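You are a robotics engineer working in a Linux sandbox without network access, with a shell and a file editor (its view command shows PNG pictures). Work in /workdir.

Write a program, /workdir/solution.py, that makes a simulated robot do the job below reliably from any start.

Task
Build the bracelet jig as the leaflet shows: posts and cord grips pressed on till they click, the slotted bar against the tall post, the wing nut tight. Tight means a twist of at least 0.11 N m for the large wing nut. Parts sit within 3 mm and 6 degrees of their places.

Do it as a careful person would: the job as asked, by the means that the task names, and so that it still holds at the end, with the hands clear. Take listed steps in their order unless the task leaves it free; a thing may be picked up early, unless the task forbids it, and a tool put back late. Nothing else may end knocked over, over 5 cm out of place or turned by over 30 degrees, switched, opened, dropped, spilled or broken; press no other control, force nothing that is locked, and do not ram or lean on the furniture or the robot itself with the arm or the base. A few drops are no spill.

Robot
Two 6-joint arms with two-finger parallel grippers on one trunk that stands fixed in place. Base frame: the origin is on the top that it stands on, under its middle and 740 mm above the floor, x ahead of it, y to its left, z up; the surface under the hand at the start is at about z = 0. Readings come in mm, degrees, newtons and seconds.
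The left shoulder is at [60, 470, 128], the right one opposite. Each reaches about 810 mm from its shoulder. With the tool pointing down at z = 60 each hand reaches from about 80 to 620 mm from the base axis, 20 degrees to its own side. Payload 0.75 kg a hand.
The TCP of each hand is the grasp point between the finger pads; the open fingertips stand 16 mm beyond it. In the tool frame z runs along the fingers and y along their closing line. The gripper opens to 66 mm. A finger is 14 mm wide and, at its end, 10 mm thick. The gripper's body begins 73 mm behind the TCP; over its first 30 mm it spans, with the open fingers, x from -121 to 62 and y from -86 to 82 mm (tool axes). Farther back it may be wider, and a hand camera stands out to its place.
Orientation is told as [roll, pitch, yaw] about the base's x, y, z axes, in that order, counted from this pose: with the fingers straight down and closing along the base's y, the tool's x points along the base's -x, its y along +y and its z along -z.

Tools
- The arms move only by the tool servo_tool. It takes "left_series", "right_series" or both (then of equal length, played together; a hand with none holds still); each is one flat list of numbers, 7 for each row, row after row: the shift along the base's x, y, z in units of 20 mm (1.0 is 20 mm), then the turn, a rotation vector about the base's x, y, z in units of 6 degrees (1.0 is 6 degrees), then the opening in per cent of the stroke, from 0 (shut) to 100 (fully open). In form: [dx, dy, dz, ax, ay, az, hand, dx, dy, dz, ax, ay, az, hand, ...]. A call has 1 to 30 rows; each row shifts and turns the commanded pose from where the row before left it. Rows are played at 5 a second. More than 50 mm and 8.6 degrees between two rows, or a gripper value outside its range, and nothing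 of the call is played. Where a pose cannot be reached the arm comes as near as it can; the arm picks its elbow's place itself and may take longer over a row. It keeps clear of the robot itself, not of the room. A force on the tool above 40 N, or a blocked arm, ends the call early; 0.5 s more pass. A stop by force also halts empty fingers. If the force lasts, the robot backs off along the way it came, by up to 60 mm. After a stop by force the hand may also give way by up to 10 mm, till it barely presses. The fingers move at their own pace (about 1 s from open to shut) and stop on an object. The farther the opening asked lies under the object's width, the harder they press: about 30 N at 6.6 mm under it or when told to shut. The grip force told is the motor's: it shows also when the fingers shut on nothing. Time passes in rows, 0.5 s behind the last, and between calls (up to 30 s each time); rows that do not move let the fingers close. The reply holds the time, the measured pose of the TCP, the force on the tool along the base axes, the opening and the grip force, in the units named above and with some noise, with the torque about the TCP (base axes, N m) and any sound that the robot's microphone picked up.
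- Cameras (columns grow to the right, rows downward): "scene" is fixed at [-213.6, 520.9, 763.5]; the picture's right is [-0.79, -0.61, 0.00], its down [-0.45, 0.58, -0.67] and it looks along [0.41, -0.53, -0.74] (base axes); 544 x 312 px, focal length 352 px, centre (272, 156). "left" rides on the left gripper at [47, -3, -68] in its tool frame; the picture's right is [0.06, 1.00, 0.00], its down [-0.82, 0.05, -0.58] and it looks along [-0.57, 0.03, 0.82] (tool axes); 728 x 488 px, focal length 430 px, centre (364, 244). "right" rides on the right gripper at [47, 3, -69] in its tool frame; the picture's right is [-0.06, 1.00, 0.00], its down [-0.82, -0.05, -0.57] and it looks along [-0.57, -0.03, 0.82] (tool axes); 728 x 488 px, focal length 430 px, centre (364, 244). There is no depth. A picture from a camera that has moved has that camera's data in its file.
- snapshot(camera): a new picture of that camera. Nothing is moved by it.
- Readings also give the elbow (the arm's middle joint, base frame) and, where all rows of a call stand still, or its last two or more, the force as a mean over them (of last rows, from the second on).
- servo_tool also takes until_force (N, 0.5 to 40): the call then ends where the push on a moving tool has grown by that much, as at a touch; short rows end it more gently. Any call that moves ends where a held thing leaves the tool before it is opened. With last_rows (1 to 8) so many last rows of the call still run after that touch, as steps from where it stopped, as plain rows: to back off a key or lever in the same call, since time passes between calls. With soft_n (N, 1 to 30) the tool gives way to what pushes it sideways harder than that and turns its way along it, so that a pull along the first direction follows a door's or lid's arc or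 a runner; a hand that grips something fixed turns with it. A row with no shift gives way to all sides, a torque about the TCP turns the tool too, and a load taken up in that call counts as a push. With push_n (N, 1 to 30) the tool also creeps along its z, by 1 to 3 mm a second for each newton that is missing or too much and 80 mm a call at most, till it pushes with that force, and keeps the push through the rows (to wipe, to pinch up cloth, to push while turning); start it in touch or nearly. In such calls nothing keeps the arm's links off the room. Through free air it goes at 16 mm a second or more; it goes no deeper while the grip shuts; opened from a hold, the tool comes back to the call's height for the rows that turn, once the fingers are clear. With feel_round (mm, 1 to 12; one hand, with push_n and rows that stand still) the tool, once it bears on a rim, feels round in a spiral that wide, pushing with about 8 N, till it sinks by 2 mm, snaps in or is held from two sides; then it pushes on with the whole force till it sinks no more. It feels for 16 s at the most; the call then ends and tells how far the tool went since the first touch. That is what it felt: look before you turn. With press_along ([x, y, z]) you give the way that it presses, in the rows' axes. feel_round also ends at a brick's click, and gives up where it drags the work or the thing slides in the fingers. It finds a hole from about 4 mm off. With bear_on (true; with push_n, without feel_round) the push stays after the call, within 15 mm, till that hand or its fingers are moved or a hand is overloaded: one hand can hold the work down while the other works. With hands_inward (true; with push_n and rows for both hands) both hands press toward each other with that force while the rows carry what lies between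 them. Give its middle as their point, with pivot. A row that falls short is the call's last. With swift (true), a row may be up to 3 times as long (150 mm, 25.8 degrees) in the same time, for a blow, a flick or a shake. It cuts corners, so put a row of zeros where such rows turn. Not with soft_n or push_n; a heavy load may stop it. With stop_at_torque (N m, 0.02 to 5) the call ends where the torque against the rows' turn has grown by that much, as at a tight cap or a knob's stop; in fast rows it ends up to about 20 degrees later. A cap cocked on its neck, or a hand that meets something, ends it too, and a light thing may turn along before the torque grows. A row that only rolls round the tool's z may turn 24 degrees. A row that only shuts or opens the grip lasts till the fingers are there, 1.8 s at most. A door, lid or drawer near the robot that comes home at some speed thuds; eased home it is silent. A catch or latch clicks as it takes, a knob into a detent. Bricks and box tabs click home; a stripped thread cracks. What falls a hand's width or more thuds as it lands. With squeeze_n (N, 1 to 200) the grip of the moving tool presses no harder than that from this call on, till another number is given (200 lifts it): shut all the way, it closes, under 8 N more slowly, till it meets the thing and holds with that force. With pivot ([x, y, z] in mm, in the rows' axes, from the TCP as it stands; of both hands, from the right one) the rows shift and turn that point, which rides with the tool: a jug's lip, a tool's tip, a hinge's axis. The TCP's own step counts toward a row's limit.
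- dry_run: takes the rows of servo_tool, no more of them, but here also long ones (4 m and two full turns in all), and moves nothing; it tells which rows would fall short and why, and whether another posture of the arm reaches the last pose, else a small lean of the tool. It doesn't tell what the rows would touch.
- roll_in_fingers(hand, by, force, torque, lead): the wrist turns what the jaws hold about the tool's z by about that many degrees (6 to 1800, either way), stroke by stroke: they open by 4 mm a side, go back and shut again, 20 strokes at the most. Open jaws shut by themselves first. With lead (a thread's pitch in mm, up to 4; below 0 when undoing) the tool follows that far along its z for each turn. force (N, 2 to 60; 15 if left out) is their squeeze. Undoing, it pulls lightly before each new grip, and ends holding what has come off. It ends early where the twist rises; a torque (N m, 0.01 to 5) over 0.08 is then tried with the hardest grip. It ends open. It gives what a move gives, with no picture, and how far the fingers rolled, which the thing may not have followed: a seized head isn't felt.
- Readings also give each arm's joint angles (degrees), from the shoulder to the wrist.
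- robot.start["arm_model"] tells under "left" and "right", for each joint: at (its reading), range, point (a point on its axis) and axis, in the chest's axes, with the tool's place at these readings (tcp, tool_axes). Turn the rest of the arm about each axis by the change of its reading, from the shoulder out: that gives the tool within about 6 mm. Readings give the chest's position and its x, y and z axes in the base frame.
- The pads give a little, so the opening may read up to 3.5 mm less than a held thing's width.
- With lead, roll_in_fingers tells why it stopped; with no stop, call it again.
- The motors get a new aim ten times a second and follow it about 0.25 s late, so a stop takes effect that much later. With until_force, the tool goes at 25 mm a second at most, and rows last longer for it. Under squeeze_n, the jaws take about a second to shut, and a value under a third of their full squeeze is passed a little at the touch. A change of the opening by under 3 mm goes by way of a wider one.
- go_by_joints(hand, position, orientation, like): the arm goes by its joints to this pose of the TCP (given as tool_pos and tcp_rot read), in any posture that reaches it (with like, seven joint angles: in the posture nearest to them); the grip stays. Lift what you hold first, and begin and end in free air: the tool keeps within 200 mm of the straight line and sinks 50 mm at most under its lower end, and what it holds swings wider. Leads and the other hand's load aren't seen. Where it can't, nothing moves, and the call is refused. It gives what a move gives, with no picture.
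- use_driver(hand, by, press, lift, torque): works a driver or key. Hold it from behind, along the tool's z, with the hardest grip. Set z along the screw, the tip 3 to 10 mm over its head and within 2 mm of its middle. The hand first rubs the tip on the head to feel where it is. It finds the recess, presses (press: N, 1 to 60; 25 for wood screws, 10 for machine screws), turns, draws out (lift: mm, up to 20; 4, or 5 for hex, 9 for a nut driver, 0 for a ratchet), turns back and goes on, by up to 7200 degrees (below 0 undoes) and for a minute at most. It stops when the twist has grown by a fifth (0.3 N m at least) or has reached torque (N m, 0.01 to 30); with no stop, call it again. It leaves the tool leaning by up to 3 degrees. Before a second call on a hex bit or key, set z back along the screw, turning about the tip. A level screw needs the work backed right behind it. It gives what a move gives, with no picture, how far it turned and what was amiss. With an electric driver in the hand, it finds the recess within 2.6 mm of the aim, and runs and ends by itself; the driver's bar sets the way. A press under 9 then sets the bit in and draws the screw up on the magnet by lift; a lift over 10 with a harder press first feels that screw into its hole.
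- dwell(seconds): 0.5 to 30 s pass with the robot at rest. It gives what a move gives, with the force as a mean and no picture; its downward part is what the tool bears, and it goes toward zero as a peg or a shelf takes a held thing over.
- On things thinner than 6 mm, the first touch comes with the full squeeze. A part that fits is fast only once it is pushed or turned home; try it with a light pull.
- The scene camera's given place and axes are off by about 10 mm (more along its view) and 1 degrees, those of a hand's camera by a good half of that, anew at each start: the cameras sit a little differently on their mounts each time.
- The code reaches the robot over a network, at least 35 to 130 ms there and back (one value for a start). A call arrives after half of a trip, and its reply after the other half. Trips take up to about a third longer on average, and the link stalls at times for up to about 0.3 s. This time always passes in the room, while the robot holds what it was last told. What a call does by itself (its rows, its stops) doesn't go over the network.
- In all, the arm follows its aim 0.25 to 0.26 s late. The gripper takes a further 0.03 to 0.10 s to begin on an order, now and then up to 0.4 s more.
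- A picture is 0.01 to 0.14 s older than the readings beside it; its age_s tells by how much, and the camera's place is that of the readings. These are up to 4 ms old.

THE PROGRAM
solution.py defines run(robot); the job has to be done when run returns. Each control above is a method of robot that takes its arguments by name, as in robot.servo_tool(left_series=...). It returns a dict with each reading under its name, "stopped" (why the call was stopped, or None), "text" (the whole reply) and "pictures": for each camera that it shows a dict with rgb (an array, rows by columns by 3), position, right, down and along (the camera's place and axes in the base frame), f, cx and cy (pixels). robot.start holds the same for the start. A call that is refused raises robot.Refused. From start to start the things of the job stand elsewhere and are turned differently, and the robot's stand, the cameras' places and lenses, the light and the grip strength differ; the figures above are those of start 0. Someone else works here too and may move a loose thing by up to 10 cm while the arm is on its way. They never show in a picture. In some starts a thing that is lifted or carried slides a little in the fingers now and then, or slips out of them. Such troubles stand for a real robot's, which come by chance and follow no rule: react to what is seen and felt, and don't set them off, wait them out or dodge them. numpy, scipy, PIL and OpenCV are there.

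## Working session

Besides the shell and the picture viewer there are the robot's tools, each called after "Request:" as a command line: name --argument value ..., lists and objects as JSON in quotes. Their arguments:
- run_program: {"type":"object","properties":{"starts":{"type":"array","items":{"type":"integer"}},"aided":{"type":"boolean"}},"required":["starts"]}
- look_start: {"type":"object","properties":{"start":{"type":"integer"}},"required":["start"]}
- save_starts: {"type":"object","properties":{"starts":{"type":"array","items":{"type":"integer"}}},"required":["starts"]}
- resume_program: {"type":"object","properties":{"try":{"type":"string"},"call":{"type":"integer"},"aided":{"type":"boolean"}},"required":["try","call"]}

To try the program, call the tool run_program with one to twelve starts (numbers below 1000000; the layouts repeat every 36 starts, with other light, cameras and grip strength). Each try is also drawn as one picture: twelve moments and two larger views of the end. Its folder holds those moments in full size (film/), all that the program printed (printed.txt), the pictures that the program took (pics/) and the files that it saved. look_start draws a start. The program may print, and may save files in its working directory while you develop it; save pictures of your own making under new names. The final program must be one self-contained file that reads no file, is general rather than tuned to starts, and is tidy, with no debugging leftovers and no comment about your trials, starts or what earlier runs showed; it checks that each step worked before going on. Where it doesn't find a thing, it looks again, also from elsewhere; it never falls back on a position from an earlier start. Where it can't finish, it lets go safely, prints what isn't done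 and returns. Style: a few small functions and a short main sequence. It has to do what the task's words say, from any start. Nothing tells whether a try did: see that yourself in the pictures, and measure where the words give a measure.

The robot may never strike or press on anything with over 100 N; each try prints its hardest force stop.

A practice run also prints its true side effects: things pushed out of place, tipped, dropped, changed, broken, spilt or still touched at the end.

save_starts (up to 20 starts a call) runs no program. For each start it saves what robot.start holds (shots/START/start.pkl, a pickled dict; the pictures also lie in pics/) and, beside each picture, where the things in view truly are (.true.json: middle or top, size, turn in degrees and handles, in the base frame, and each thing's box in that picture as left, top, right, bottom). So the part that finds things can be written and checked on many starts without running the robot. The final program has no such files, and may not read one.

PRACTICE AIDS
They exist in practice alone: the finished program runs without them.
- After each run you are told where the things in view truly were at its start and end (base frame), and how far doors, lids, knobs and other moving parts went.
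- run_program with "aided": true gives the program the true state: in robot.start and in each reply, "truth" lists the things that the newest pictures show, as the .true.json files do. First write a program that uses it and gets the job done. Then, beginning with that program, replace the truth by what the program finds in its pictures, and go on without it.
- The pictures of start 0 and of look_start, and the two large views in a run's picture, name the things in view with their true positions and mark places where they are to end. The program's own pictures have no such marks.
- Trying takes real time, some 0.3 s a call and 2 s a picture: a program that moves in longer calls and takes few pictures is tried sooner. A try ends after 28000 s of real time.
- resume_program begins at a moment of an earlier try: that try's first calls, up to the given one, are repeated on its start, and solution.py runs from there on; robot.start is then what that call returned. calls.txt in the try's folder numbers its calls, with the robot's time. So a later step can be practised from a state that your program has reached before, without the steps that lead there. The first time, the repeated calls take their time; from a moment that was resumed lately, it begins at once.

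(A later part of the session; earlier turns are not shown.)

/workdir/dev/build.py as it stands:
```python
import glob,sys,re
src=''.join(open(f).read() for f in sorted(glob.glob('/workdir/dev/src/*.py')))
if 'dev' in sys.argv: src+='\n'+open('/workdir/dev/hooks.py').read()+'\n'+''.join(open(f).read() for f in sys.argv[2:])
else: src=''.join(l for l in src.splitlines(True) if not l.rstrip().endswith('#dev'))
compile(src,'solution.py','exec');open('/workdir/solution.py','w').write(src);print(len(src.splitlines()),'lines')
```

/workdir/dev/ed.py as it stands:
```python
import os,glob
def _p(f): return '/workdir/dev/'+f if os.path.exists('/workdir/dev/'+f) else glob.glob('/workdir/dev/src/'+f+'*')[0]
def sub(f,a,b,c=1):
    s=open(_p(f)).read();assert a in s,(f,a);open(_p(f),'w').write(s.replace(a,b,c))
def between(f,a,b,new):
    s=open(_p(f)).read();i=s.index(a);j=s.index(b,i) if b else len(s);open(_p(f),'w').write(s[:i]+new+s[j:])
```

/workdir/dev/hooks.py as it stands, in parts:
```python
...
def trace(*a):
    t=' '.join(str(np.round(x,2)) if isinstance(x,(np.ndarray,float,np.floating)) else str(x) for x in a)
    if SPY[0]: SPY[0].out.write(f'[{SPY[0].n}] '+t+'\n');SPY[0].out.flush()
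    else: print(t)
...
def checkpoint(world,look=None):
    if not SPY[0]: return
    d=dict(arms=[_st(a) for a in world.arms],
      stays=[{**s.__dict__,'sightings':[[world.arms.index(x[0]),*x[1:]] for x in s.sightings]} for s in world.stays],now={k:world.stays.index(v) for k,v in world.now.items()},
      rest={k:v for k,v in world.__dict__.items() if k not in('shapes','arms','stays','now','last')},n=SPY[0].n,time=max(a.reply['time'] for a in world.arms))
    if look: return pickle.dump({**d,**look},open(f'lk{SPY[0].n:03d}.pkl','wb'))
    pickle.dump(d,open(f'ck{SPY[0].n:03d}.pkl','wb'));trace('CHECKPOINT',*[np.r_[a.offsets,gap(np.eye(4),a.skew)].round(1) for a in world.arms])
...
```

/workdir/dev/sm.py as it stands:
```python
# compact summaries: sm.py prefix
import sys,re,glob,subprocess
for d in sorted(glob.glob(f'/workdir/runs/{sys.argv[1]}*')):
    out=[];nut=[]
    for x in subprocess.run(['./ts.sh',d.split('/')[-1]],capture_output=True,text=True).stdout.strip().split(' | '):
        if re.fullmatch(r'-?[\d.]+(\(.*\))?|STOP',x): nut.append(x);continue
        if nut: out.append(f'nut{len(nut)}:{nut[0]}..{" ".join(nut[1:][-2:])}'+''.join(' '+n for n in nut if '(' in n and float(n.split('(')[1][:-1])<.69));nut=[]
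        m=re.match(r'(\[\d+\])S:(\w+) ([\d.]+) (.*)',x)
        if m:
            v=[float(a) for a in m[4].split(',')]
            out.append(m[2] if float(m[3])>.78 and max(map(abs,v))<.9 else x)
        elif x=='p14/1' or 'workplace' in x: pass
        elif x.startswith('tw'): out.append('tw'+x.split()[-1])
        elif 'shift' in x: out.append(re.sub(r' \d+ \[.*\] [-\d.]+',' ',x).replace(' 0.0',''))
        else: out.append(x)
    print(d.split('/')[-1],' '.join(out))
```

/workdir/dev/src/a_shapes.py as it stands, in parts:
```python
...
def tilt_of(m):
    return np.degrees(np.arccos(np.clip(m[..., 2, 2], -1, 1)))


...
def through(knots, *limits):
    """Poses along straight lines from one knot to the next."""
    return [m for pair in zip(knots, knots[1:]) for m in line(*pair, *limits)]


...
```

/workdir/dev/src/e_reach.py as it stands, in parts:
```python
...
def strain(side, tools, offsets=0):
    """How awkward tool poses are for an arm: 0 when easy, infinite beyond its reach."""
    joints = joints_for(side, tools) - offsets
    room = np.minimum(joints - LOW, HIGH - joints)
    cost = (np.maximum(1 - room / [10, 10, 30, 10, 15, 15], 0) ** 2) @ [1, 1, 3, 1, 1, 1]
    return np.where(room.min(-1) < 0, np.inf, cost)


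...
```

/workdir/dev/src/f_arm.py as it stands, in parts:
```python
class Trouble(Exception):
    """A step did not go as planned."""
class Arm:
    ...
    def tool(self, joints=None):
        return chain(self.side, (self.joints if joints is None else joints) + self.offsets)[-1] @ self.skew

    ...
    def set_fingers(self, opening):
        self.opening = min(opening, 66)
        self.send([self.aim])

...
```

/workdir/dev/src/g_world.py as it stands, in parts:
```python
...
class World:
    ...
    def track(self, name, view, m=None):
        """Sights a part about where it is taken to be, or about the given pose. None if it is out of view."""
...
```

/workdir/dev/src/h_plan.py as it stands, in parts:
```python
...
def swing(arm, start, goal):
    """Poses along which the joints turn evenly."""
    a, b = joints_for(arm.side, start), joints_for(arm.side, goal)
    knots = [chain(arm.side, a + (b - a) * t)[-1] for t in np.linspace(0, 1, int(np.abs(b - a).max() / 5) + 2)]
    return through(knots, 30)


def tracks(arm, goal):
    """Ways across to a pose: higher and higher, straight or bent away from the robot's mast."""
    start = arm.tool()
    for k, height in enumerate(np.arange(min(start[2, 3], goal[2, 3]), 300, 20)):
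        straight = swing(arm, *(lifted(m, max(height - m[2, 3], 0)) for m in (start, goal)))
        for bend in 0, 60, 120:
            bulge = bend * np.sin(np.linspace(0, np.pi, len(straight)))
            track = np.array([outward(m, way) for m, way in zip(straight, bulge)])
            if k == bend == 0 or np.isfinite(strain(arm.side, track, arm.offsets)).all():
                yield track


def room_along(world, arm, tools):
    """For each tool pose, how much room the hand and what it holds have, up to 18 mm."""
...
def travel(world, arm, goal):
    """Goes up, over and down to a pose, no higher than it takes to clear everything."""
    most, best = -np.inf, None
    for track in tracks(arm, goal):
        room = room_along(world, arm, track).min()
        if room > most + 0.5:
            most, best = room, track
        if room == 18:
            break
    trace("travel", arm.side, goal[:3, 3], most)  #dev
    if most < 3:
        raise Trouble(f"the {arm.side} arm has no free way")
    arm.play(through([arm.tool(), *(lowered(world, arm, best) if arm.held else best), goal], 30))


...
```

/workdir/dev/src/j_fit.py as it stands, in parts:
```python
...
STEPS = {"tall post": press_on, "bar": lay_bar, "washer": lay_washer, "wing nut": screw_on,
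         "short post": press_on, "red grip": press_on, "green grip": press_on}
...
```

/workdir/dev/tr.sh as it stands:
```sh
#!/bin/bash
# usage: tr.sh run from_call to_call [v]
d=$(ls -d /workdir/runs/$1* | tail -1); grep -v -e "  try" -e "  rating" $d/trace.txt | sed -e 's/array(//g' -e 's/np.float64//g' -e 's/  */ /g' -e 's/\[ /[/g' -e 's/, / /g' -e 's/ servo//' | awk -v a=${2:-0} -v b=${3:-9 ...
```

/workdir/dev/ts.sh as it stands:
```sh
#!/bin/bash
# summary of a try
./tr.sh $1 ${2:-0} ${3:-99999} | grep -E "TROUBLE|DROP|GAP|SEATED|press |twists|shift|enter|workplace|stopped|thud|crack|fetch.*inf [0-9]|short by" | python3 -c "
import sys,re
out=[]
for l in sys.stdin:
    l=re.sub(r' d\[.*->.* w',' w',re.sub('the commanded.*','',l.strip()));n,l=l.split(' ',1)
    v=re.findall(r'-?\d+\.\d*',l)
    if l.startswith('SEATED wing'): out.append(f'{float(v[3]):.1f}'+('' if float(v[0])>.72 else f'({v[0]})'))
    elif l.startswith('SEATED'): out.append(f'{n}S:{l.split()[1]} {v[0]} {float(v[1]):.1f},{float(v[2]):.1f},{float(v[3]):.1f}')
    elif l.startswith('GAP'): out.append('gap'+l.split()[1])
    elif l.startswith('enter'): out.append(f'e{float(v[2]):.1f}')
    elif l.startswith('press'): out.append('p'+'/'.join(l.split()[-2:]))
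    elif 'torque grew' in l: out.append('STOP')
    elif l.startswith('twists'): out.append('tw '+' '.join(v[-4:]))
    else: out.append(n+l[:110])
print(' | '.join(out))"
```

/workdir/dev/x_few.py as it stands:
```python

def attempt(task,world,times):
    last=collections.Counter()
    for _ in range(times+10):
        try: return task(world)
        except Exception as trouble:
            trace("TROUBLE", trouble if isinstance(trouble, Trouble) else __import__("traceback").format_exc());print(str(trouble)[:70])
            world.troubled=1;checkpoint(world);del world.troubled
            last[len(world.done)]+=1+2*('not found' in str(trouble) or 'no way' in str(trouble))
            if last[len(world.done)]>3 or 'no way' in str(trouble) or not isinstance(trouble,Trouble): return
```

```bash
cd /workdir/dev; python3 - <<'E'
from ed import *
sub('h_','    return through(knots, 30)','    return [start] + through(knots, 30)')
sub('h_','np.isfinite(strain(arm.side, track, arm.offsets)).all():','np.isfinite(strain(arm.side, track[1:], arm.offsets)).all():')
sub('h_','room = room_along(world, arm, track).min()','room = room_along(world, arm, track[1:]).min()')
E
python3 build.py dev x_few.py; python3 t_carry.py 0 2 4 6 8 10 12 14 16 18 20 27 28 30
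```

```text
1774 lines
part n meanlow maxlow over rows | minroom, worst loss vs ends, keptclear 138.46982789039612
base 12 [34.53 50.83  0.18 18.83] 9.4 -2.8 4.5
tall post 14 [45.14 67.99  0.1  26.93] 14.2 -3.8 10.8
bar 14 [ 70.36 110.45   0.19  34.21] 5.9 0.0 26.2
washer 15 [53.11 74.67  0.35 22.4 ] 15.4 -2.6 26.2
wing nut 18 [48.56 88.09  0.06 31.11] 8.2 -3.8 20.5
short post 15 [49.68 82.93  0.07 40.  ] 10.5 -7.5 4.8
red grip 14 [ 60.73 113.81   0.    23.93] 12.0 -3.2 7.0
green grip 15 [ 57.57 108.78   0.09  28.67] 15.4 -2.6 10.6
```

Request:
run_program --starts '[208,192,212,213,214,215,235]' --aided true

```text
start 208: the program ran to its end; ended at 1244 s after 512 calls; force stops 0; side effects: none; picture: runs/067_start208/film.png
truly, at the start (base frame, mm): ruled jig base middle [90.0, 0.0, 27.0], turned -90.0 degrees; slotted jig bar middle [245.0, 44.0, 12.0], turned -152.0 degrees; nylon washer middle [223.0, -115.0, 18.0], turned -94.0 degrees; tall jig post middle [-1.0, -142.0, 29.0], turned -90.0 degrees; large wing nut middle [290.0, -222.0, 8.0], turned 162.0 degrees; short jig post middle [48.0, 147.0, 23.0], turned -10.0 degrees; cord grip middle [119.0, 275.0, 12.0], turned -150.0 degrees; cord grip middle [25.0, -226.0, 12.0], turned 30.0 degrees; jig leaflet middle [498.0, 73.0, 133.0], turned -83.0 degrees; hardware rest middle [221.0, -142.0, 8.0], turned -94.0 degrees; masking tape roll middle [570.0, 400.0, 12.0], turned -90.0 degrees
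truly, at the end (base frame, mm): ruled jig base middle [101.0, -158.0, 27.0], turned -79.0 degrees; slotted jig bar middle [102.0, -167.0, 41.0], turned -78.0 degrees; nylon washer middle [109.0, -199.0, 42.0], turned 130.0 degrees; tall jig post middle [82.0, -65.0, 59.0], turned 101.0 degrees; large wing nut middle [109.0, -200.0, 52.0], turned -107.0 degrees; short jig post middle [119.0, -251.0, 65.0], turned 102.0 degrees; cord grip middle [82.0, -65.0, 90.0], turned -79.0 degrees; cord grip middle [119.0, -251.0, 90.0], turned -78.0 degrees; masking tape roll middle [570.0, 400.0, 12.0], turned -90.0 degrees; hardware rest middle [221.0, -142.0, 8.0], turned -94.0 degrees
the base is not where it was
The jig is built.

start 192: the program ran to its end; ended at 1207 s after 487 calls; force stops 0; side effects: none; picture: runs/067_start192/film.png
truly, at the start (base frame, mm): ruled jig base middle [90.0, 50.0, 27.0], turned -90.0 degrees; slotted jig bar middle [227.0, 126.0, 12.0], turned 76.0 degrees; nylon washer middle [225.0, -98.0, 18.0], turned -78.0 degrees; tall jig post middle [145.0, -72.0, 29.0], turned -18.0 degrees; large wing nut middle [372.0, -111.0, 8.0], turned 106.0 degrees; short jig post middle [34.0, 107.0, 23.0], turned 154.0 degrees; cord grip middle [116.0, 333.0, 12.0], turned -163.0 degrees; cord grip middle [144.0, -240.0, 12.0], turned 122.0 degrees; hardware rest middle [230.0, -124.0, 8.0], turned -78.0 degrees; jig leaflet middle [445.0, 146.0, 133.0], turned -100.0 degrees
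truly, at the end (base frame, mm): ruled jig base middle [102.0, 172.0, 27.0], turned -71.0 degrees; slotted jig bar middle [105.0, 164.0, 41.0], turned -71.0 degrees; nylon washer middle [116.0, 133.0, 42.0], turned 19.0 degrees; tall jig post middle [71.0, 262.0, 59.0], turned -71.0 degrees; large wing nut middle [116.0, 133.0, 52.0], turned -93.0 degrees; short jig post middle [133.0, 83.0, 65.0], turned -71.0 degrees; cord grip middle [71.0, 262.0, 90.0], turned 109.0 degrees; cord grip middle [133.0, 83.0, 90.0], turned -71.0 degrees; sealed paste pot middle [550.0, 550.0, 42.0], turned -90.0 degrees; masking tape roll middle [570.0, 450.0, 12.0], turned -90.0 degrees; jig leaflet middle [445.0, 146.0, 133.0], turned -100.0 degrees; hardware rest middle [230.0, -124.0, 8.0], turned -78.0 degrees
The jig is built.

start 212: the program ran to its end; ended at 1117 s after 451 calls; force stops 0; side effects: none; picture: runs/067_start212/film.png
truly, at the start (base frame, mm): ruled jig base middle [90.0, 50.0, 27.0], turned -90.0 degrees; slotted jig bar middle [225.0, 45.0, 12.0], turned 15.0 degrees; nylon washer middle [258.0, -117.0, 18.0], turned -68.0 degrees; tall jig post middle [52.0, -178.0, 29.0], turned -151.0 degrees; large wing nut middle [160.0, -228.0, 8.0], turned 85.0 degrees; short jig post middle [38.0, 217.0, 23.0], turned 90.0 degrees; cord grip middle [154.0, 314.0, 12.0], turned 63.0 degrees; cord grip middle [190.0, -357.0, 12.0], turned 16.0 degrees; jig leaflet middle [470.0, 149.0, 133.0], turned -82.0 degrees; hardware rest middle [268.0, -142.0, 8.0], turned -68.0 degrees
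truly, at the end (base frame, mm): ruled jig base middle [175.0, -73.0, 27.0], turned 17.0 degrees; slotted jig bar middle [184.0, -71.0, 41.0], turned 17.0 degrees; nylon washer middle [215.0, -61.0, 42.0], turned -107.0 degrees; tall jig post middle [84.0, -101.0, 59.0], turned -163.0 degrees; large wing nut middle [215.0, -61.0, 52.0], turned -33.0 degrees; short jig post middle [267.0, -46.0, 65.0], turned -164.0 degrees; cord grip middle [84.0, -101.0, 90.0], turned -163.0 degrees; cord grip middle [267.0, -46.0, 90.0], turned 16.0 degrees; sealed paste pot middle [550.0, 550.0, 42.0], turned -90.0 degrees; hardware rest middle [268.0, -142.0, 8.0], turned -68.0 degrees; jig leaflet middle [470.0, 149.0, 133.0], turned -82.0 degrees
The jig is built.

start 213: the program ran to its end; ended at 1303 s after 535 calls; force stops 0; side effects: none; picture: runs/067_start213/film.png
truly, at the start (base frame, mm): ruled jig base middle [102.0, -76.0, 27.0], turned 87.0 degrees; slotted jig bar middle [225.0, 99.0, 12.0], turned -84.0 degrees; nylon washer middle [237.0, -119.0, 18.0], turned -93.0 degrees; tall jig post middle [36.0, -181.0, 29.0], turned 178.0 degrees; short jig post middle [-13.0, 186.0, 23.0], turned 143.0 degrees; cord grip middle [63.0, 126.0, 12.0], turned 117.0 degrees; cord grip middle [173.0, -289.0, 12.0], turned -114.0 degrees; sealed paste pot middle [550.0, 450.0, 42.0], turned -90.0 degrees; masking tape roll middle [570.0, 350.0, 12.0], turned -90.0 degrees; jig leaflet middle [415.0, -122.0, 133.0], turned -79.0 degrees; hardware rest middle [236.0, -146.0, 8.0], turned -93.0 degrees
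truly, at the end (base frame, mm): ruled jig base middle [156.0, -70.0, 27.0], turned 11.0 degrees; slotted jig bar middle [165.0, -69.0, 41.0], turned 11.0 degrees; nylon washer middle [197.0, -62.0, 42.0], turned 155.0 degrees; tall jig post middle [63.0, -88.0, 59.0], turned -169.0 degrees; large wing nut middle [198.0, -62.0, 52.0], turned 159.0 degrees; short jig post middle [249.0, -53.0, 65.0], turned -169.0 degrees; cord grip middle [63.0, -88.0, 90.0], turned 11.0 degrees; cord grip middle [249.0, -53.0, 90.0], turned -169.0 degrees; hardware rest middle [235.0, -147.0, 8.0], turned -93.0 degrees; masking tape roll middle [570.0, 350.0, 12.0], turned -90.0 degrees; jig leaflet middle [415.0, -122.0, 133.0], turned -79.0 degrees
the left arm was stopped: stopped in row 11 (left hand): the held thin
The jig is built.

start 214: the program ran to its end; ended at 1456 s after 588 calls; force stops 0; side effects: none; picture: runs/067_start214/film.png
truly, at the start (base frame, mm): ruled jig base middle [90.0, 50.0, 27.0], turned -90.0 degrees; slotted jig bar middle [240.0, 7.0, 12.0], turned -22.0 degrees; tall jig post middle [63.0, -150.0, 29.0], turned 132.0 degrees; short jig post middle [2.0, 208.0, 23.0], turned -104.0 degrees; cord grip middle [163.0, 296.0, 12.0], turned 40.0 degrees; cord grip middle [115.0, -268.0, 12.0], turned -99.0 degrees; jig leaflet middle [480.0, 137.0, 133.0], turned -95.0 degrees; hardware rest middle [195.0, -166.0, 8.0], turned -81.0 degrees; masking tape roll middle [570.0, 450.0, 12.0], turned -90.0 degrees; sealed paste pot middle [550.0, 550.0, 42.0], turned -90.0 degrees
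truly, at the end (base frame, mm): ruled jig base middle [192.0, 141.0, 27.0], turned -48.0 degrees; slotted jig bar middle [198.0, 134.0, 41.0], turned -48.0 degrees; nylon washer middle [220.0, 109.0, 42.0], turned 143.0 degrees; tall jig post middle [129.0, 211.0, 59.0], turned 132.0 degrees; large wing nut middle [221.0, 109.0, 52.0], turned 129.0 degrees; short jig post middle [255.0, 70.0, 65.0], turned 132.0 degrees; cord grip middle [129.0, 211.0, 90.0], turned -48.0 degrees; cord grip middle [255.0, 70.0, 90.0], turned 132.0 degrees; sealed paste pot middle [550.0, 550.0, 42.0], turned -90.0 degrees; masking tape roll middle [570.0, 450.0, 12.0], turned -90.0 degrees; hardware rest middle [195.0, -166.0, 8.0], turned -81.0 degrees; jig leaflet middle [480.0, 137.0, 133.0], turned -95.0 degrees
the right arm was stopped: stopped in row 10 (right hand): the held th
The jig is built.

start 215: the program ran to its end; ended at 1162 s after 472 calls; force stops 0; side effects: none; picture: runs/067_start215/film.png
truly, at the start (base frame, mm): ruled jig base middle [98.0, 74.0, 27.0], turned -87.0 degrees; slotted jig bar middle [217.0, 237.0, 12.0], turned -101.0 degrees; nylon washer middle [175.0, -60.0, 18.0], turned -82.0 degrees; tall jig post middle [70.0, -104.0, 29.0], turned -82.0 degrees; large wing nut middle [259.0, -188.0, 8.0], turned -60.0 degrees; short jig post middle [5.0, 164.0, 23.0], turned -125.0 degrees; cord grip middle [16.0, 259.0, 12.0], turned -170.0 degrees; cord grip middle [34.0, -269.0, 12.0], turned -69.0 degrees; jig leaflet middle [455.0, 11.0, 133.0], turned -91.0 degrees; hardware rest middle [179.0, -87.0, 8.0], turned -82.0 degrees
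truly, at the end (base frame, mm): ruled jig base middle [208.0, 36.0, 27.0], turned -27.0 degrees; slotted jig bar middle [216.0, 32.0, 41.0], turned -27.0 degrees; nylon washer middle [245.0, 17.0, 42.0], turned 109.0 degrees; tall jig post middle [123.0, 79.0, 59.0], turned 153.0 degrees; large wing nut middle [245.0, 17.0, 52.0], turned 88.0 degrees; short jig post middle [293.0, -7.0, 65.0], turned 153.0 degrees; cord grip middle [123.0, 79.0, 90.0], turned 153.0 degrees; cord grip middle [293.0, -7.0, 90.0], turned 154.0 degrees; sealed paste pot middle [550.0, 550.0, 42.0], turned -90.0 degrees; masking tape roll middle [570.0, 450.0, 12.0], turned -90.0 degrees
The jig is built.

start 235: the program ran to its end; ended at 1194 s after 508 calls; force stops 0; side effects: none; picture: runs/067_start235/film.png
truly, at the start (base frame, mm): ruled jig base middle [116.0, -48.0, 27.0], turned 104.0 degrees; slotted jig bar middle [273.0, -30.0, 12.0], turned 24.0 degrees; nylon washer middle [275.0, -215.0, 18.0], turned -94.0 degrees; tall jig post middle [76.0, -266.0, 29.0], turned 155.0 degrees; large wing nut middle [166.0, -206.0, 8.0], turned 9.0 degrees; short jig post middle [8.0, 168.0, 23.0], turned 169.0 degrees; cord grip middle [122.0, 332.0, 12.0], turned 104.0 degrees; cord grip middle [177.0, -264.0, 12.0], turned 74.0 degrees; jig leaflet middle [505.0, -78.0, 133.0], turned -95.0 degrees; hardware rest middle [273.0, -242.0, 8.0], turned -94.0 degrees; masking tape roll middle [570.0, 350.0, 12.0], turned -90.0 degrees
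truly, at the end (base frame, mm): ruled jig base middle [160.0, -1.0, 27.0], turned 43.0 degrees; slotted jig bar middle [167.0, 5.0, 41.0], turned 43.0 degrees; nylon washer middle [190.0, 27.0, 42.0], turned -144.0 degrees; tall jig post middle [91.0, -66.0, 59.0], turned 43.0 degrees; large wing nut middle [190.0, 28.0, 52.0], turned -82.0 degrees; short jig post middle [230.0, 64.0, 65.0], turned -137.0 degrees; cord grip middle [91.0, -66.0, 90.0], turned -137.0 degrees; cord grip middle [230.0, 64.0, 90.0], turned -137.0 degrees; hardware rest middle [273.0, -242.0, 8.0], turned -94.0 degrees; sealed paste pot middle [550.0, 450.0, 42.0], turned -90.0 degrees; masking tape roll middle [570.0, 350.0, 12.0], turned -90.0 degrees
The jig is built.
```

```bash
cd /workdir/dev; python3 sm.py 067; for r in 067_start213 067_start214; do W=200 ./tr.sh $r 0 999 | grep -B3 -A0 "held thing left" | cut -c1-170| head -4; W=200 ./tr.sh $r 40 999 | grep found; done
```

```text
067_start192 [29]shift base  e7.2 [80]S:tall 0.87 0.5,2.1,0.8 gap0 bar e5.8 washer [133]shift wing nut  e5.4 nut9:6.0..3.1 2.4 gap0 bar nut8:2.5..-0.6 -0.2 tw0.27 e5.6 short e6.0 red e5.0 green
067_start208 [28]shift base  e6.0 tall [99]TROUBLE the base is not where it was gap0 bar e8.8 [191]S:washer 0.93 0.3,0.0,1.1 e6.1 nut7:5.5..2.8 2.5 gap0 bar nut8:1.3..STOP -0.2(0.72) tw0.27 e7.4 [450]S:short 0.91 -0.2,-1.9,0.1 e1.2 red e5.8 green
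067_start212 [28]shift base  e7.9 tall gap0 bar e7.4 washer e7.5 nut9:6.4..2.7 2.1 gap1 [270]S:bar 0.92 1.0,-0.1,0.3 nut7:1.9..STOP 0.2 tw0.25 e5.0 short e3.2 red e3.6 green
067_start213 [29]shift base  e5.4 tall #91l n30 w0.0 stopped in row 11 (left hand): the held thing left the tool;  [91]TROUBLE the left arm was stopped: stopped in row 11 (left hand): the held thing left the tool;  [124]S:bar 0.64 0.8,0.4,-10.2 gap0 bar e6.3 washer e5.5 nut8:5.7..2.9 2.3 gap0 bar nut7:1.9..STOP -0.3 tw0.27 e3.8 short e2.7 red e1.8 green
067_start214 [28]shift base  e6.4 tall #91r n12 w0.0 stopped in row 10 (right hand): the held thing left the tool;  [91]TROUBLE the right arm was stopped: stopped in row 10 (right hand): the held thing left the tool;  [126]S:bar 0.74 -0.2,-0.0,-10.3 [152]shift base  gap0 bar e4.9 washer [218]shift wing nut  e7.1 nut12:6.2..2.9 2.2 gap0 bar nut7:2.5..0.9 1.2 tw0.28 e6.0 short e6.4 red e4.0 green
067_start215 [28]shift base  e1.7 tall gap0 bar e4.7 washer e5.8 nut6:5.3..3.1 2.5 gap0 bar nut11:2.5..STOP 0.3 tw0.3 e3.5 short e4.6 red e1.4 green
067_start235 [28]shift base  e6.7 tall gap0 bar e6.5 washer e5.2 nut9:5.3..2.4 2.4 gap0 bar nut7:0.7..STOP -0.3 tw0.28 e6.3 short e3.7 red e2.4 green
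[90] look None None
[90] truth slottedjig:[226,100,35]y-84t1z[23,48]
[90] travel left [150.13 -12.25 97.82] 18.0
 #91 l n30 d[-77.9 -119. 43.1] -> [211.7 74.6 77.5] [-2.0 -6.0 -59.0] F[3.8 -7.8 -0.4] Tz-0.01 w0.0 stopped in row 11 (left hand): the held thing left the tool; the comma
[151] found bar [222.08 98.44 0. -85.72 0. ] 0.97
[90] look None None
[90] truth slottedjig:[239,5,34]y-21t0z[22,45]
[90] travel right [195.09 -12.52 96.05] 18.0
 #91 r n12 d[-32.4 -27.3 39.4] -> [195.1 -15.9 101.2] [0.1 0.5 161.5] F[-0.9 -4.1 -3.2] Tz-0.01 w0.0 stopped in row 10 (right hand): the held thing left the tool; the com
[152] found bar [210.38 -3.36 0. -28.02 0. ] 0.96
```

```bash
cd /workdir/dev; cat > x_drop2.py <<'E'

_travel=travel
DROP={'base':1,'bar':4}
def _drop(arm):
    trace('DROP',arm.held,arm.tool()[:3,3]);arm.set_fingers(arm.width+14);arm.set_fingers(0)
    raise Trouble('test drop of '+arm.held)
def travel(world,arm,goal):
    n=world.__dict__.setdefault('dropped',collections.Counter())
    if arm.held in DROP and n[arm.held]<DROP[arm.held] and tilt_of(arm.origin)<20:
        n[arm.held]+=1;rng=np.random.default_rng(int(abs(arm.joints).sum()*1000))
        def play(tools):
            del arm.play
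            arm.play(tools[:max(2,int(len(tools)*min(1,rng.uniform(.2,1.2))))]);_drop(arm)
        arm.play=play
    _travel(world,arm,goal)
class Enough(BaseException): pass
def _stop(world,name): raise Enough
STEPS['washer']=_stop
_run=run
def attempt(task,world,times):
    bad=0
    for _ in range(14):
        try: return task(world)
        except Enough: print('bar laid');return
        except Exception as trouble:
            trace("TROUBLE", trouble if isinstance(trouble, Trouble) else __import__("traceback").format_exc());print(str(trouble)[:40],end='; ')
            world.troubled=1;checkpoint(world);del world.troubled
            bad+=('test' not in str(trouble))*(1+3*('not found' in str(trouble) or 'no way' in str(trouble)))
            if bad>3: return
E
python3 build.py dev x_drop2.py
```

```text
1793 lines
```

Request:
run_program --starts '[216,218,220,222,224,226,228]' --aided true

```text
start 216: the program ran to its end; ended at 2129 s after 685 calls; force stops 0; side effects: none; picture: runs/068_start216/film.png
truly, at the start (base frame, mm): ruled jig base middle [292.0, 184.0, 27.0], turned 65.0 degrees; slotted jig bar middle [107.0, 56.0, 12.0], turned -73.0 degrees; nylon washer middle [312.0, -18.0, 18.0], turned -117.0 degrees; tall jig post middle [159.0, -118.0, 29.0], turned 26.0 degrees; large wing nut middle [239.0, -233.0, 8.0], turned 41.0 degrees; short jig post middle [52.0, 239.0, 23.0], turned 9.0 degrees; cord grip middle [85.0, 295.0, 12.0], turned 104.0 degrees; cord grip middle [147.0, -258.0, 12.0], turned 167.0 degrees; hardware rest middle [299.0, -42.0, 8.0], turned -117.0 degrees; jig leaflet middle [485.0, -4.0, 133.0], turned -89.0 degrees; masking tape roll middle [570.0, 450.0, 12.0], turned -90.0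 degrees; sealed paste pot middle [550.0, 550.0, 42.0], turned -90.0 degrees
truly, at the end (base frame, mm): ruled jig base middle [130.0, 91.0, 27.0], turned -30.0 degrees; slotted jig bar middle [232.0, 156.0, 12.0], turned 116.0 degrees; nylon washer middle [312.0, -19.0, 18.0], turned -115.0 degrees; tall jig post middle [48.0, 139.0, 59.0], turned 149.0 degrees; large wing nut middle [239.0, -233.0, 8.0], turned 41.0 degrees; short jig post middle [52.0, 239.0, 23.0], turned 9.0 degrees; cord grip middle [85.0, 295.0, 12.0], turned 104.0 degrees; cord grip middle [147.0, -258.0, 12.0], turned 167.0 degrees; masking tape roll middle [570.0, 450.0, 12.0], turned -90.0 degrees
the base is not where it was; test drop of base; test drop of bar; test drop of bar; the right arm was stopped: stopped in ro; test drop of bar; test drop of bar; the left arm was stopped: stopped in row; the left arm was stopped: stopped in row; Not done: bar, washer, wing nut, short post, red grip, green grip

start 218: the program ran to its end; ended at 788 s after 270 calls; force stops 0; side effects: none; picture: runs/068_start218/film.png
truly, at the start (base frame, mm): ruled jig base middle [90.0, -50.0, 27.0], turned -90.0 degrees; slotted jig bar middle [266.0, 61.0, 12.0], turned 29.0 degrees; nylon washer middle [217.0, -85.0, 18.0], turned -63.0 degrees; tall jig post middle [8.0, -115.0, 29.0], turned -56.0 degrees; large wing nut middle [164.0, -249.0, 8.0], turned 100.0 degrees; cord grip middle [180.0, 337.0, 12.0], turned 137.0 degrees; cord grip middle [16.0, -228.0, 12.0], turned 64.0 degrees; hardware rest middle [229.0, -109.0, 8.0], turned -63.0 degrees; jig leaflet middle [498.0, -74.0, 133.0], turned -93.0 degrees; masking tape roll middle [570.0, 350.0, 12.0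], turned -90.0 degrees; sealed paste pot middle [550.0, 450.0, 42.0], turned -90.0 degrees
truly, at the end (base frame, mm): ruled jig base middle [122.0, -67.0, 27.0], turned -81.0 degrees; slotted jig bar middle [167.0, -74.0, 16.0], turned -79.0 degrees; nylon washer middle [217.0, -85.0, 18.0], turned -63.0 degrees; tall jig post middle [107.0, 27.0, 59.0], turned 99.0 degrees; short jig post middle [26.0, 179.0, 23.0], turned -161.0 degrees; cord grip middle [180.0, 337.0, 12.0], turned 137.0 degrees; cord grip middle [16.0, -228.0, 12.0], turned 64.0 degrees; sealed paste pot middle [550.0, 450.0, 42.0], turned -90.0 degrees; masking tape roll middle [570.0, 350.0, 12.0], turned -90.0 degrees; hardware rest middle [230.0, -109.0, 8.0], turned -63.0 degrees
test drop of base; test drop of bar; test drop of bar; no way to bring the bar to its seat; Not done: bar, washer, wing nut, short post, red grip, green grip

start 220: the program ran to its end; ended at 1524 s after 506 calls; force stops 0; side effects: none; picture: runs/068_start220/film.png
truly, at the start (base frame, mm): ruled jig base middle [171.0, -144.0, 27.0], turned 89.0 degrees; slotted jig bar middle [233.0, 119.0, 12.0], turned 99.0 degrees; nylon washer middle [255.0, -197.0, 18.0], turned -108.0 degrees; tall jig post middle [65.0, -156.0, 29.0], turned 138.0 degrees; large wing nut middle [309.0, -37.0, 8.0], turned 3.0 degrees; short jig post middle [87.0, 41.0, 23.0], turned -152.0 degrees; cord grip middle [145.0, 173.0, 12.0], turned 56.0 degrees; cord grip middle [97.0, -310.0, 12.0], turned 62.0 degrees; jig leaflet middle [491.0, -45.0, 133.0], turned -93.0 degrees; hardware rest middle [247.0, -223.0, 8.0], turned -108.0 degrees
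truly, at the end (base frame, mm): ruled jig base middle [112.0, -115.0, 27.0], turned -119.0 degrees; slotted jig bar middle [108.0, -123.0, 42.0], turned -119.0 degrees; nylon washer middle [255.0, -197.0, 18.0], turned -108.0 degrees; tall jig post middle [158.0, -32.0, 59.0], turned 61.0 degrees; large wing nut middle [309.0, -37.0, 8.0], turned 3.0 degrees; short jig post middle [87.0, 41.0, 23.0], turned -152.0 degrees; cord grip middle [145.0, 173.0, 12.0], turned 56.0 degrees; hardware rest middle [247.0, -223.0, 8.0], turned -108.0 degrees; sealed paste pot middle [550.0, 500.0, 42.0], turned -90.0 degrees; masking tape roll middle [570.0, 400.0, 12.0], turned -90.0 degrees
test drop of base; the right arm was stopped: stopped in row 3 (right hand): the held thing left the tool; the commanded pose is now the measured one
test drop of bar; test drop of bar; test drop of bar; test drop of bar; bar laid
Not done: washer, wing nut, short post, red grip, green grip

start 222: the program ran to its end; ended at 1839 s after 598 calls; force stops 0; side effects: none; picture: runs/068_start222/film.png
truly, at the start (base frame, mm): ruled jig base middle [90.0, -50.0, 27.0], turned -90.0 degrees; slotted jig bar middle [222.0, 144.0, 12.0], turned -100.0 degrees; nylon washer middle [253.0, -179.0, 18.0], turned -100.0 degrees; tall jig post middle [9.0, -224.0, 29.0], turned -16.0 degrees; large wing nut middle [141.0, -128.0, 8.0], turned -82.0 degrees; short jig post middle [23.0, 123.0, 23.0], turned -154.0 degrees; cord grip middle [54.0, 250.0, 12.0], turned -87.0 degrees; cord grip middle [157.0, -189.0, 12.0], turned 64.0 degrees; jig leaflet middle [445.0, -82.0, 133.0], turned -91.0 degrees; hardware rest middle [248.0, -206.0, 8.0], turned -100.0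 degrees
truly, at the end (base frame, mm): ruled jig base middle [236.0, 62.0, 27.0], turned -121.0 degrees; slotted jig bar middle [231.0, 55.0, 42.0], turned -121.0 degrees; nylon washer middle [253.0, -179.0, 18.0], turned -100.0 degrees; tall jig post middle [285.0, 144.0, 59.0], turned 59.0 degrees; large wing nut middle [141.0, -128.0, 8.0], turned -82.0 degrees; short jig post middle [23.0, 123.0, 23.0], turned -154.0 degrees; cord grip middle [54.0, 250.0, 12.0], turned -87.0 degrees; cord grip middle [157.0, -189.0, 12.0], turned 64.0 degrees; hardware rest middle [248.0, -206.0, 8.0], turned -100.0 degrees
test drop of base; test drop of bar; the left arm was stopped: stopped in row; test drop of bar; test drop of bar; test drop of bar; bar laid
Not done: washer, wing nut, short post, red grip, green grip

start 224: the program ran to its end; ended at 1468 s after 494 calls; force stops 0; side effects: none; picture: runs/068_start224/film.png
truly, at the start (base frame, mm): ruled jig base middle [90.0, 50.0, 27.0], turned -90.0 degrees; slotted jig bar middle [233.0, 33.0, 12.0], turned -88.0 degrees; nylon washer middle [215.0, -163.0, 18.0], turned -91.0 degrees; tall jig post middle [131.0, -111.0, 29.0], turned 1.0 degrees; large wing nut middle [309.0, -182.0, 8.0], turned 129.0 degrees; short jig post middle [84.0, 268.0, 23.0], turned -106.0 degrees; cord grip middle [209.0, 176.0, 12.0], turned 0.0 degrees; cord grip middle [24.0, -305.0, 12.0], turned -2.0 degrees; jig leaflet middle [427.0, 112.0, 133.0], turned -97.0 degrees; hardware rest middle [215.0, -190.0, 8.0], turned -91.0 degrees
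truly, at the end (base frame, mm): ruled jig base middle [112.0, 119.0, 27.0], turned -30.0 degrees; slotted jig bar middle [120.0, 115.0, 36.0], turned -29.0 degrees; nylon washer middle [215.0, -163.0, 18.0], turned -91.0 degrees; tall jig post middle [30.0, 166.0, 59.0], turned 151.0 degrees; short jig post middle [84.0, 268.0, 23.0], turned -106.0 degrees; cord grip middle [209.0, 175.0, 12.0], turned 0.0 degrees; cord grip middle [24.0, -305.0, 12.0], turned -2.0 degrees; hardware rest middle [215.0, -190.0, 8.0], turned -91.0 degrees; masking tape roll middle [570.0, 450.0, 12.0], turned -90.0 degrees; jig leaflet middle [427.0, 112.0, 133.0], turned -97.0 degrees
test drop of base; test drop of bar; test drop of bar; test drop of bar; test drop of bar; bar laid
Not done: washer, wing nut, short post, red grip, green grip

start 226: the program ran to its end; ended at 1475 s after 471 calls; force stops 0; side effects: none; picture: runs/068_start226/film.png
truly, at the start (base frame, mm): ruled jig base middle [243.0, -13.0, 27.0], turned -1.0 degrees; slotted jig bar middle [204.0, 145.0, 12.0], turned -88.0 degrees; nylon washer middle [225.0, -134.0, 18.0], turned -68.0 degrees; tall jig post middle [117.0, -225.0, 29.0], turned 122.0 degrees; large wing nut middle [308.0, -196.0, 8.0], turned 71.0 degrees; short jig post middle [40.0, 188.0, 23.0], turned 82.0 degrees; cord grip middle [103.0, 266.0, 12.0], turned -48.0 degrees; cord grip middle [207.0, -305.0, 12.0], turned 116.0 degrees; jig leaflet middle [502.0, 138.0, 133.0], turned -96.0 degrees; hardware rest middle [235.0, -159.0, 8.0], turned -68.0 degrees
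truly, at the end (base frame, mm): ruled jig base middle [208.0, -51.0, 27.0], turned 13.0 degrees; slotted jig bar middle [216.0, -49.0, 42.0], turned 12.0 degrees; nylon washer middle [225.0, -134.0, 18.0], turned -68.0 degrees; tall jig post middle [115.0, -71.0, 59.0], turned 12.0 degrees; short jig post middle [40.0, 188.0, 23.0], turned 82.0 degrees; cord grip middle [103.0, 266.0, 12.0], turned -48.0 degrees; sealed paste pot middle [550.0, 550.0, 42.0], turned -90.0 degrees; masking tape roll middle [570.0, 450.0, 12.0], turned -90.0 degrees; hardware rest middle [235.0, -159.0, 8.0], turned -68.0 degrees; jig leaflet middle [502.0, 138.0, 133.0], turned -96.0 degrees
the bar is not where it was; test drop of bar; test drop of bar; test drop of bar; test drop of base; test drop of bar; bar laid
Not done: washer, wing nut, short post, red grip, green grip

start 228: the program ran to its end; ended at 1654 s after 544 calls; force stops 0; side effects: none; picture: runs/068_start228/film.png
truly, at the start (base frame, mm): ruled jig base middle [90.0, 50.0, 27.0], turned -90.0 degrees; slotted jig bar middle [227.0, 126.0, 12.0], turned 76.0 degrees; tall jig post middle [145.0, -72.0, 29.0], turned -18.0 degrees; large wing nut middle [372.0, -111.0, 8.0], turned 106.0 degrees; short jig post middle [34.0, 107.0, 23.0], turned 154.0 degrees; cord grip middle [116.0, 333.0, 12.0], turned -163.0 degrees; cord grip middle [144.0, -240.0, 12.0], turned 122.0 degrees; jig leaflet middle [445.0, 146.0, 133.0], turned -100.0 degrees; hardware rest middle [230.0, -124.0, 8.0], turned -78.0 degrees; masking tape roll middle [570.0, 450.0, 12.0], turned -90.0 degrees; sealed paste pot middle [550.0, 550.0, 42.0], turned -90.0 degrees
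truly, at the end (base frame, mm): ruled jig base middle [227.0, 101.0, 27.0], turned -89.0 degrees; slotted jig bar middle [227.0, 92.0, 42.0], turned -89.0 degrees; nylon washer middle [225.0, -98.0, 18.0], turned -78.0 degrees; tall jig post middle [226.0, 196.0, 59.0], turned 91.0 degrees; short jig post middle [34.0, 107.0, 23.0], turned 154.0 degrees; cord grip middle [116.0, 333.0, 12.0], turned -163.0 degrees; cord grip middle [144.0, -240.0, 12.0], turned 122.0 degrees; sealed paste pot middle [550.0, 550.0, 42.0], turned -90.0 degrees; masking tape roll middle [570.0, 450.0, 12.0], turned -90.0 degrees; jig leaflet middle [445.0, 146.0, 133.0], turned -100.0 degrees; hardware rest middle [230.0, -124.0, 8.0], turned -78.0 degrees
test drop of base; the bar is not where it was; test drop of bar; test drop of bar; test drop of bar; test drop of bar; bar laid
Not done: washer, wing nut, short post, red grip, green grip
```

```bash
cd /workdir/dev; W=170 ./tr.sh 068_start224 440 999 | grep -v -e "travel.*240" -e CHECKP| tail -32; echo; W=170 ./tr.sh 068_start218 195 999 | grep -v -e "travel.*240" -e CHECKP| tail -14;  echo; W=190 ./tr.sh 068_start216 0 999 | grep -e TROUBLE -e DROP -e stopped -e "found bar" -e shift| tail -34; cat oz.py
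```

```text
[461] fetch bar 1.43
[461] option bar left 12 42 180.0 175.91
[461] travel left [142.25 -8.33 88.69] 18.0
[463] look bar ([0.88 0.71]) [-0.03 0.03 0.66 -0.7  0.4  0.3 ]))
[463] truth slottedjig:[157,-3,6]y18t176z[-12,24]
[465] look bar ([0.82 0.73]) [-0.04 -0.27 0.07 0.31 -0.05 0. ]))
[465] truth slottedjig:[157,-3,6]y18t176z[-12,24]
[467] grip 40.6 [-0.49 0.78 1.1 0.14 -0.15 -0.15]
[469] held bar [0.82 0.76 0.75] [0.39 -0.09 -0.63 -0.54 -0.21 -0.01]
[469] look None None
[469] truth slottedjig:[157,-2,29]y18t176z[12,47]
[469] travel left [139.04 162.54 96.22] 18.0
[471] held bar [0.77 0.77 0.78] [-0.04 0.02 0.23 0.19 0.23 0.02]
[471] look base ([0.9 0.3]) [0.44 0.06 0.09 0.  -0.01 -0.01]))
[471] truth ruledjigba:[112,120,27]y-30t0z[0,54] slottedjig:[148,156,82]y-29t179z[69,95]
[471] miss [0.84 48.79 24.89 -0.1 -0.17 0.26]
[475] held bar [0.89 0.89 0.9 ] [-0.28 0.16 -0.15 0.66 -0.31 0.02]
[475] look base ([0.86 0.14]) [0.32 -0.16 0.22 0.  -0.03 0.01]))
[475] truth ruledjigba:[112,120,27]y-30t0z[0,54] slottedjig:[123,114,59]y-30t180z[47,71]
[475] miss [-0.66 0.6 1.41 0.7 -0.08 0.05]
[478] held bar [0.88 0.88 0.89] [0.11 -0.03 -0.08 -0.11 0.09 -0.01]
[478] look base ([0.86 0.13]) [0.17 -0.07 0.06 0.07 0.05 0.16]))
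[478] truth ruledjigba:[112,120,27]y-30t0z[0,54] slottedjig:[123,114,59]y-30t180z[47,71]
[478] miss [-0.2 0.32 1.84 0.49 -0.09 -0.01]
[480] held bar [0.91 0.92 0.94] [-0.75 0.06 0.55 0.39 -3.52 0.13]
[480] look None None
[480] truth slottedjig:[124,112,36]y-30t176z[19,54]
[484] travel left [194.18 76.99 121.64] 18.0
[486] GAP 0 [0.62 0.59 0.59 0.58 0.57 0.56 0.55 0.54 0.54]
[487] look base ([0.62 0.79]) [0.4  -1.9  4.65 -1.71 0.21 0.63]))
[487] truth ruledjigba:[112,119,27]y-30t0z[0,54]
[487] SEATED bar 0.8 [0.23 -0.08 1.94 1.51 -3.84 -0.46]

[201] held bar [0.95 0.95 0.95] [0.16 0.07 -0.37 -0.03 0.08 -0.59]
[201] look None None
[201] truth slottedjig:[246,24,34]y7t0z[22,45]
[201] travel right [181.24 -81.24 94.21] 18.0
[202] DROP bar [182.19 -78.52 98.3 ]
[204] TROUBLE test drop of bar
[236] travel right [129.57 -79.67 93.36] 18.0
[238] look base ([0.86 0.74]) [-0.15 0.22 0.8  0.04 -0.28 0.07]))
[238] truth ruledjigba:[122,-67,27]y-81t0z[0,54]
[238] SEATED bar 0.73 [-4.16 -0.37 -9.58 -2.71 0.26 0.06]
[265] found bar [174.2 -72.46 8.26 -78.38 5.6 ] 0.91
[265] fetch bar inf
[265] via inf
[265] TROUBLE no way to bring the bar to its seat

[29] found bar [123.71 62.2 0.01 -71.73 0.08] 0.97
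[29] shift base 12 [260. 60. 0.] -120.0 0.0
[33] TROUBLE the base is not where it was
[63] shift base 17 [260. 60. 0.] -120.0 0.0
[76] DROP base [272.44 149.83 48.24]
[78] TROUBLE test drop of base
[108] shift base 22 [260. 60. 0.] -120.0 0.0
[171] DROP bar [131.66 68.94 71.56]
[173] TROUBLE test drop of bar
[234] found bar [139.1 57.87 0. -82.51 0. ] 0.97
[251] DROP bar [213.31 77.81 130.41]
[253] TROUBLE test drop of bar
[315] found bar [208.8 69.45 0. -119.13 0. ] 0.97
[315] shift base 57 [160. -60. 0.] -30.0 0.0
 #330 r n24 d[-71.2 -111. -17.6] -> [193.8 -47.1 73.5] [3.6 -3.6 129.3] F[-4.3 -9.3 0.1] Tz-0.06 w0.2 stopped in row 17 (right hand): the held thing left the tool; the commanded pose is now 
[330] TROUBLE the right arm was stopped: stopped in row 17 (right hand): the held thing left the tool; the commanded pose is now the measured one
[362] found bar False 0.58
[389] found bar [208.67 68.62 0. -119.18 0. ] 0.94
[389] shift base 52 [160. -60. 0.] -30.0 0.0
[420] DROP bar [204.77 -23.24 99.55]
[422] TROUBLE test drop of bar
[483] found bar [195.54 -21.34 0. -31.01 0. ] 0.81
[483] shift base 16 [135. 90. 0.] -30.0 0.0
[513] shift bar 32 [235. 180. 0.] 150.0 0.0
[527] DROP bar [201.75 198.89 42.27]
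[529] TROUBLE test drop of bar
[590] found bar [235.65 178.99 0. 149.23 0. ] 0.94
 #605 l n30 d[-92.2 -132.8 75.7] -> [213.8 149.9 62.0] [0.1 1.4 -75.1] F[4.2 -8.6 0.6] Tz-0.08 w0.0 stopped in row 11 (left hand): the held thing left the tool; the commanded pose is now the
[605] TROUBLE the left arm was stopped: stopped in row 11 (left hand): the held thing left the tool; the commanded pose is now the measured one
[665] found bar [231.37 162.15 0. 124.15 0. ] 0.96
 #678 l n30 d[-72.2 -14.1 87.6] -> [222.8 149.3 72.9] [0.0 1.1 -85.9] F[-0.5 0.3 4.0] Tz-0.05 w0.0 stopped in row 9 (left hand): the held thing left the tool; the commanded pose is now the m
[678] TROUBLE the left arm was stopped: stopped in row 9 (left hand): the held thing left the tool; the commanded pose is now the measured one
# zoomed crops round the overlay: oz.py run half scale calls...
import sys
exec(open('/workdir/dev/dv.py').read())
d=sorted(glob.glob(f'/workdir/runs/{sys.argv[1]}*'))[-1];h=int(sys.argv[2]);sc=float(sys.argv[3]);ims=[]
for n in sys.argv[4:]:
    im=cv2.imread(f'{d}/o{int(n):03d}.jpg')[...,::-1].astype(int);m=((im[...,0]-im[...,1]>45)&(im[...,2]-im[...,1]>45))|((im[...,2]-im[...,0]>110))
    v,u=[int(np.median(a)) for a in np.nonzero(m)] if m.any() else (244,364)
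    c=cv2.resize(im[max(v-h,0):v+h,max(u-h,0):u+h].astype('uint8'),None,fx=sc,fy=sc,interpolation=cv2.INTER_CUBIC);cv2.putText(c,n,(2,14),0,.5,(255,255,0));ims.append(c)
sheet(ims,W=min(1600,sum(i.shape[1]+2 for i in ims)))
```

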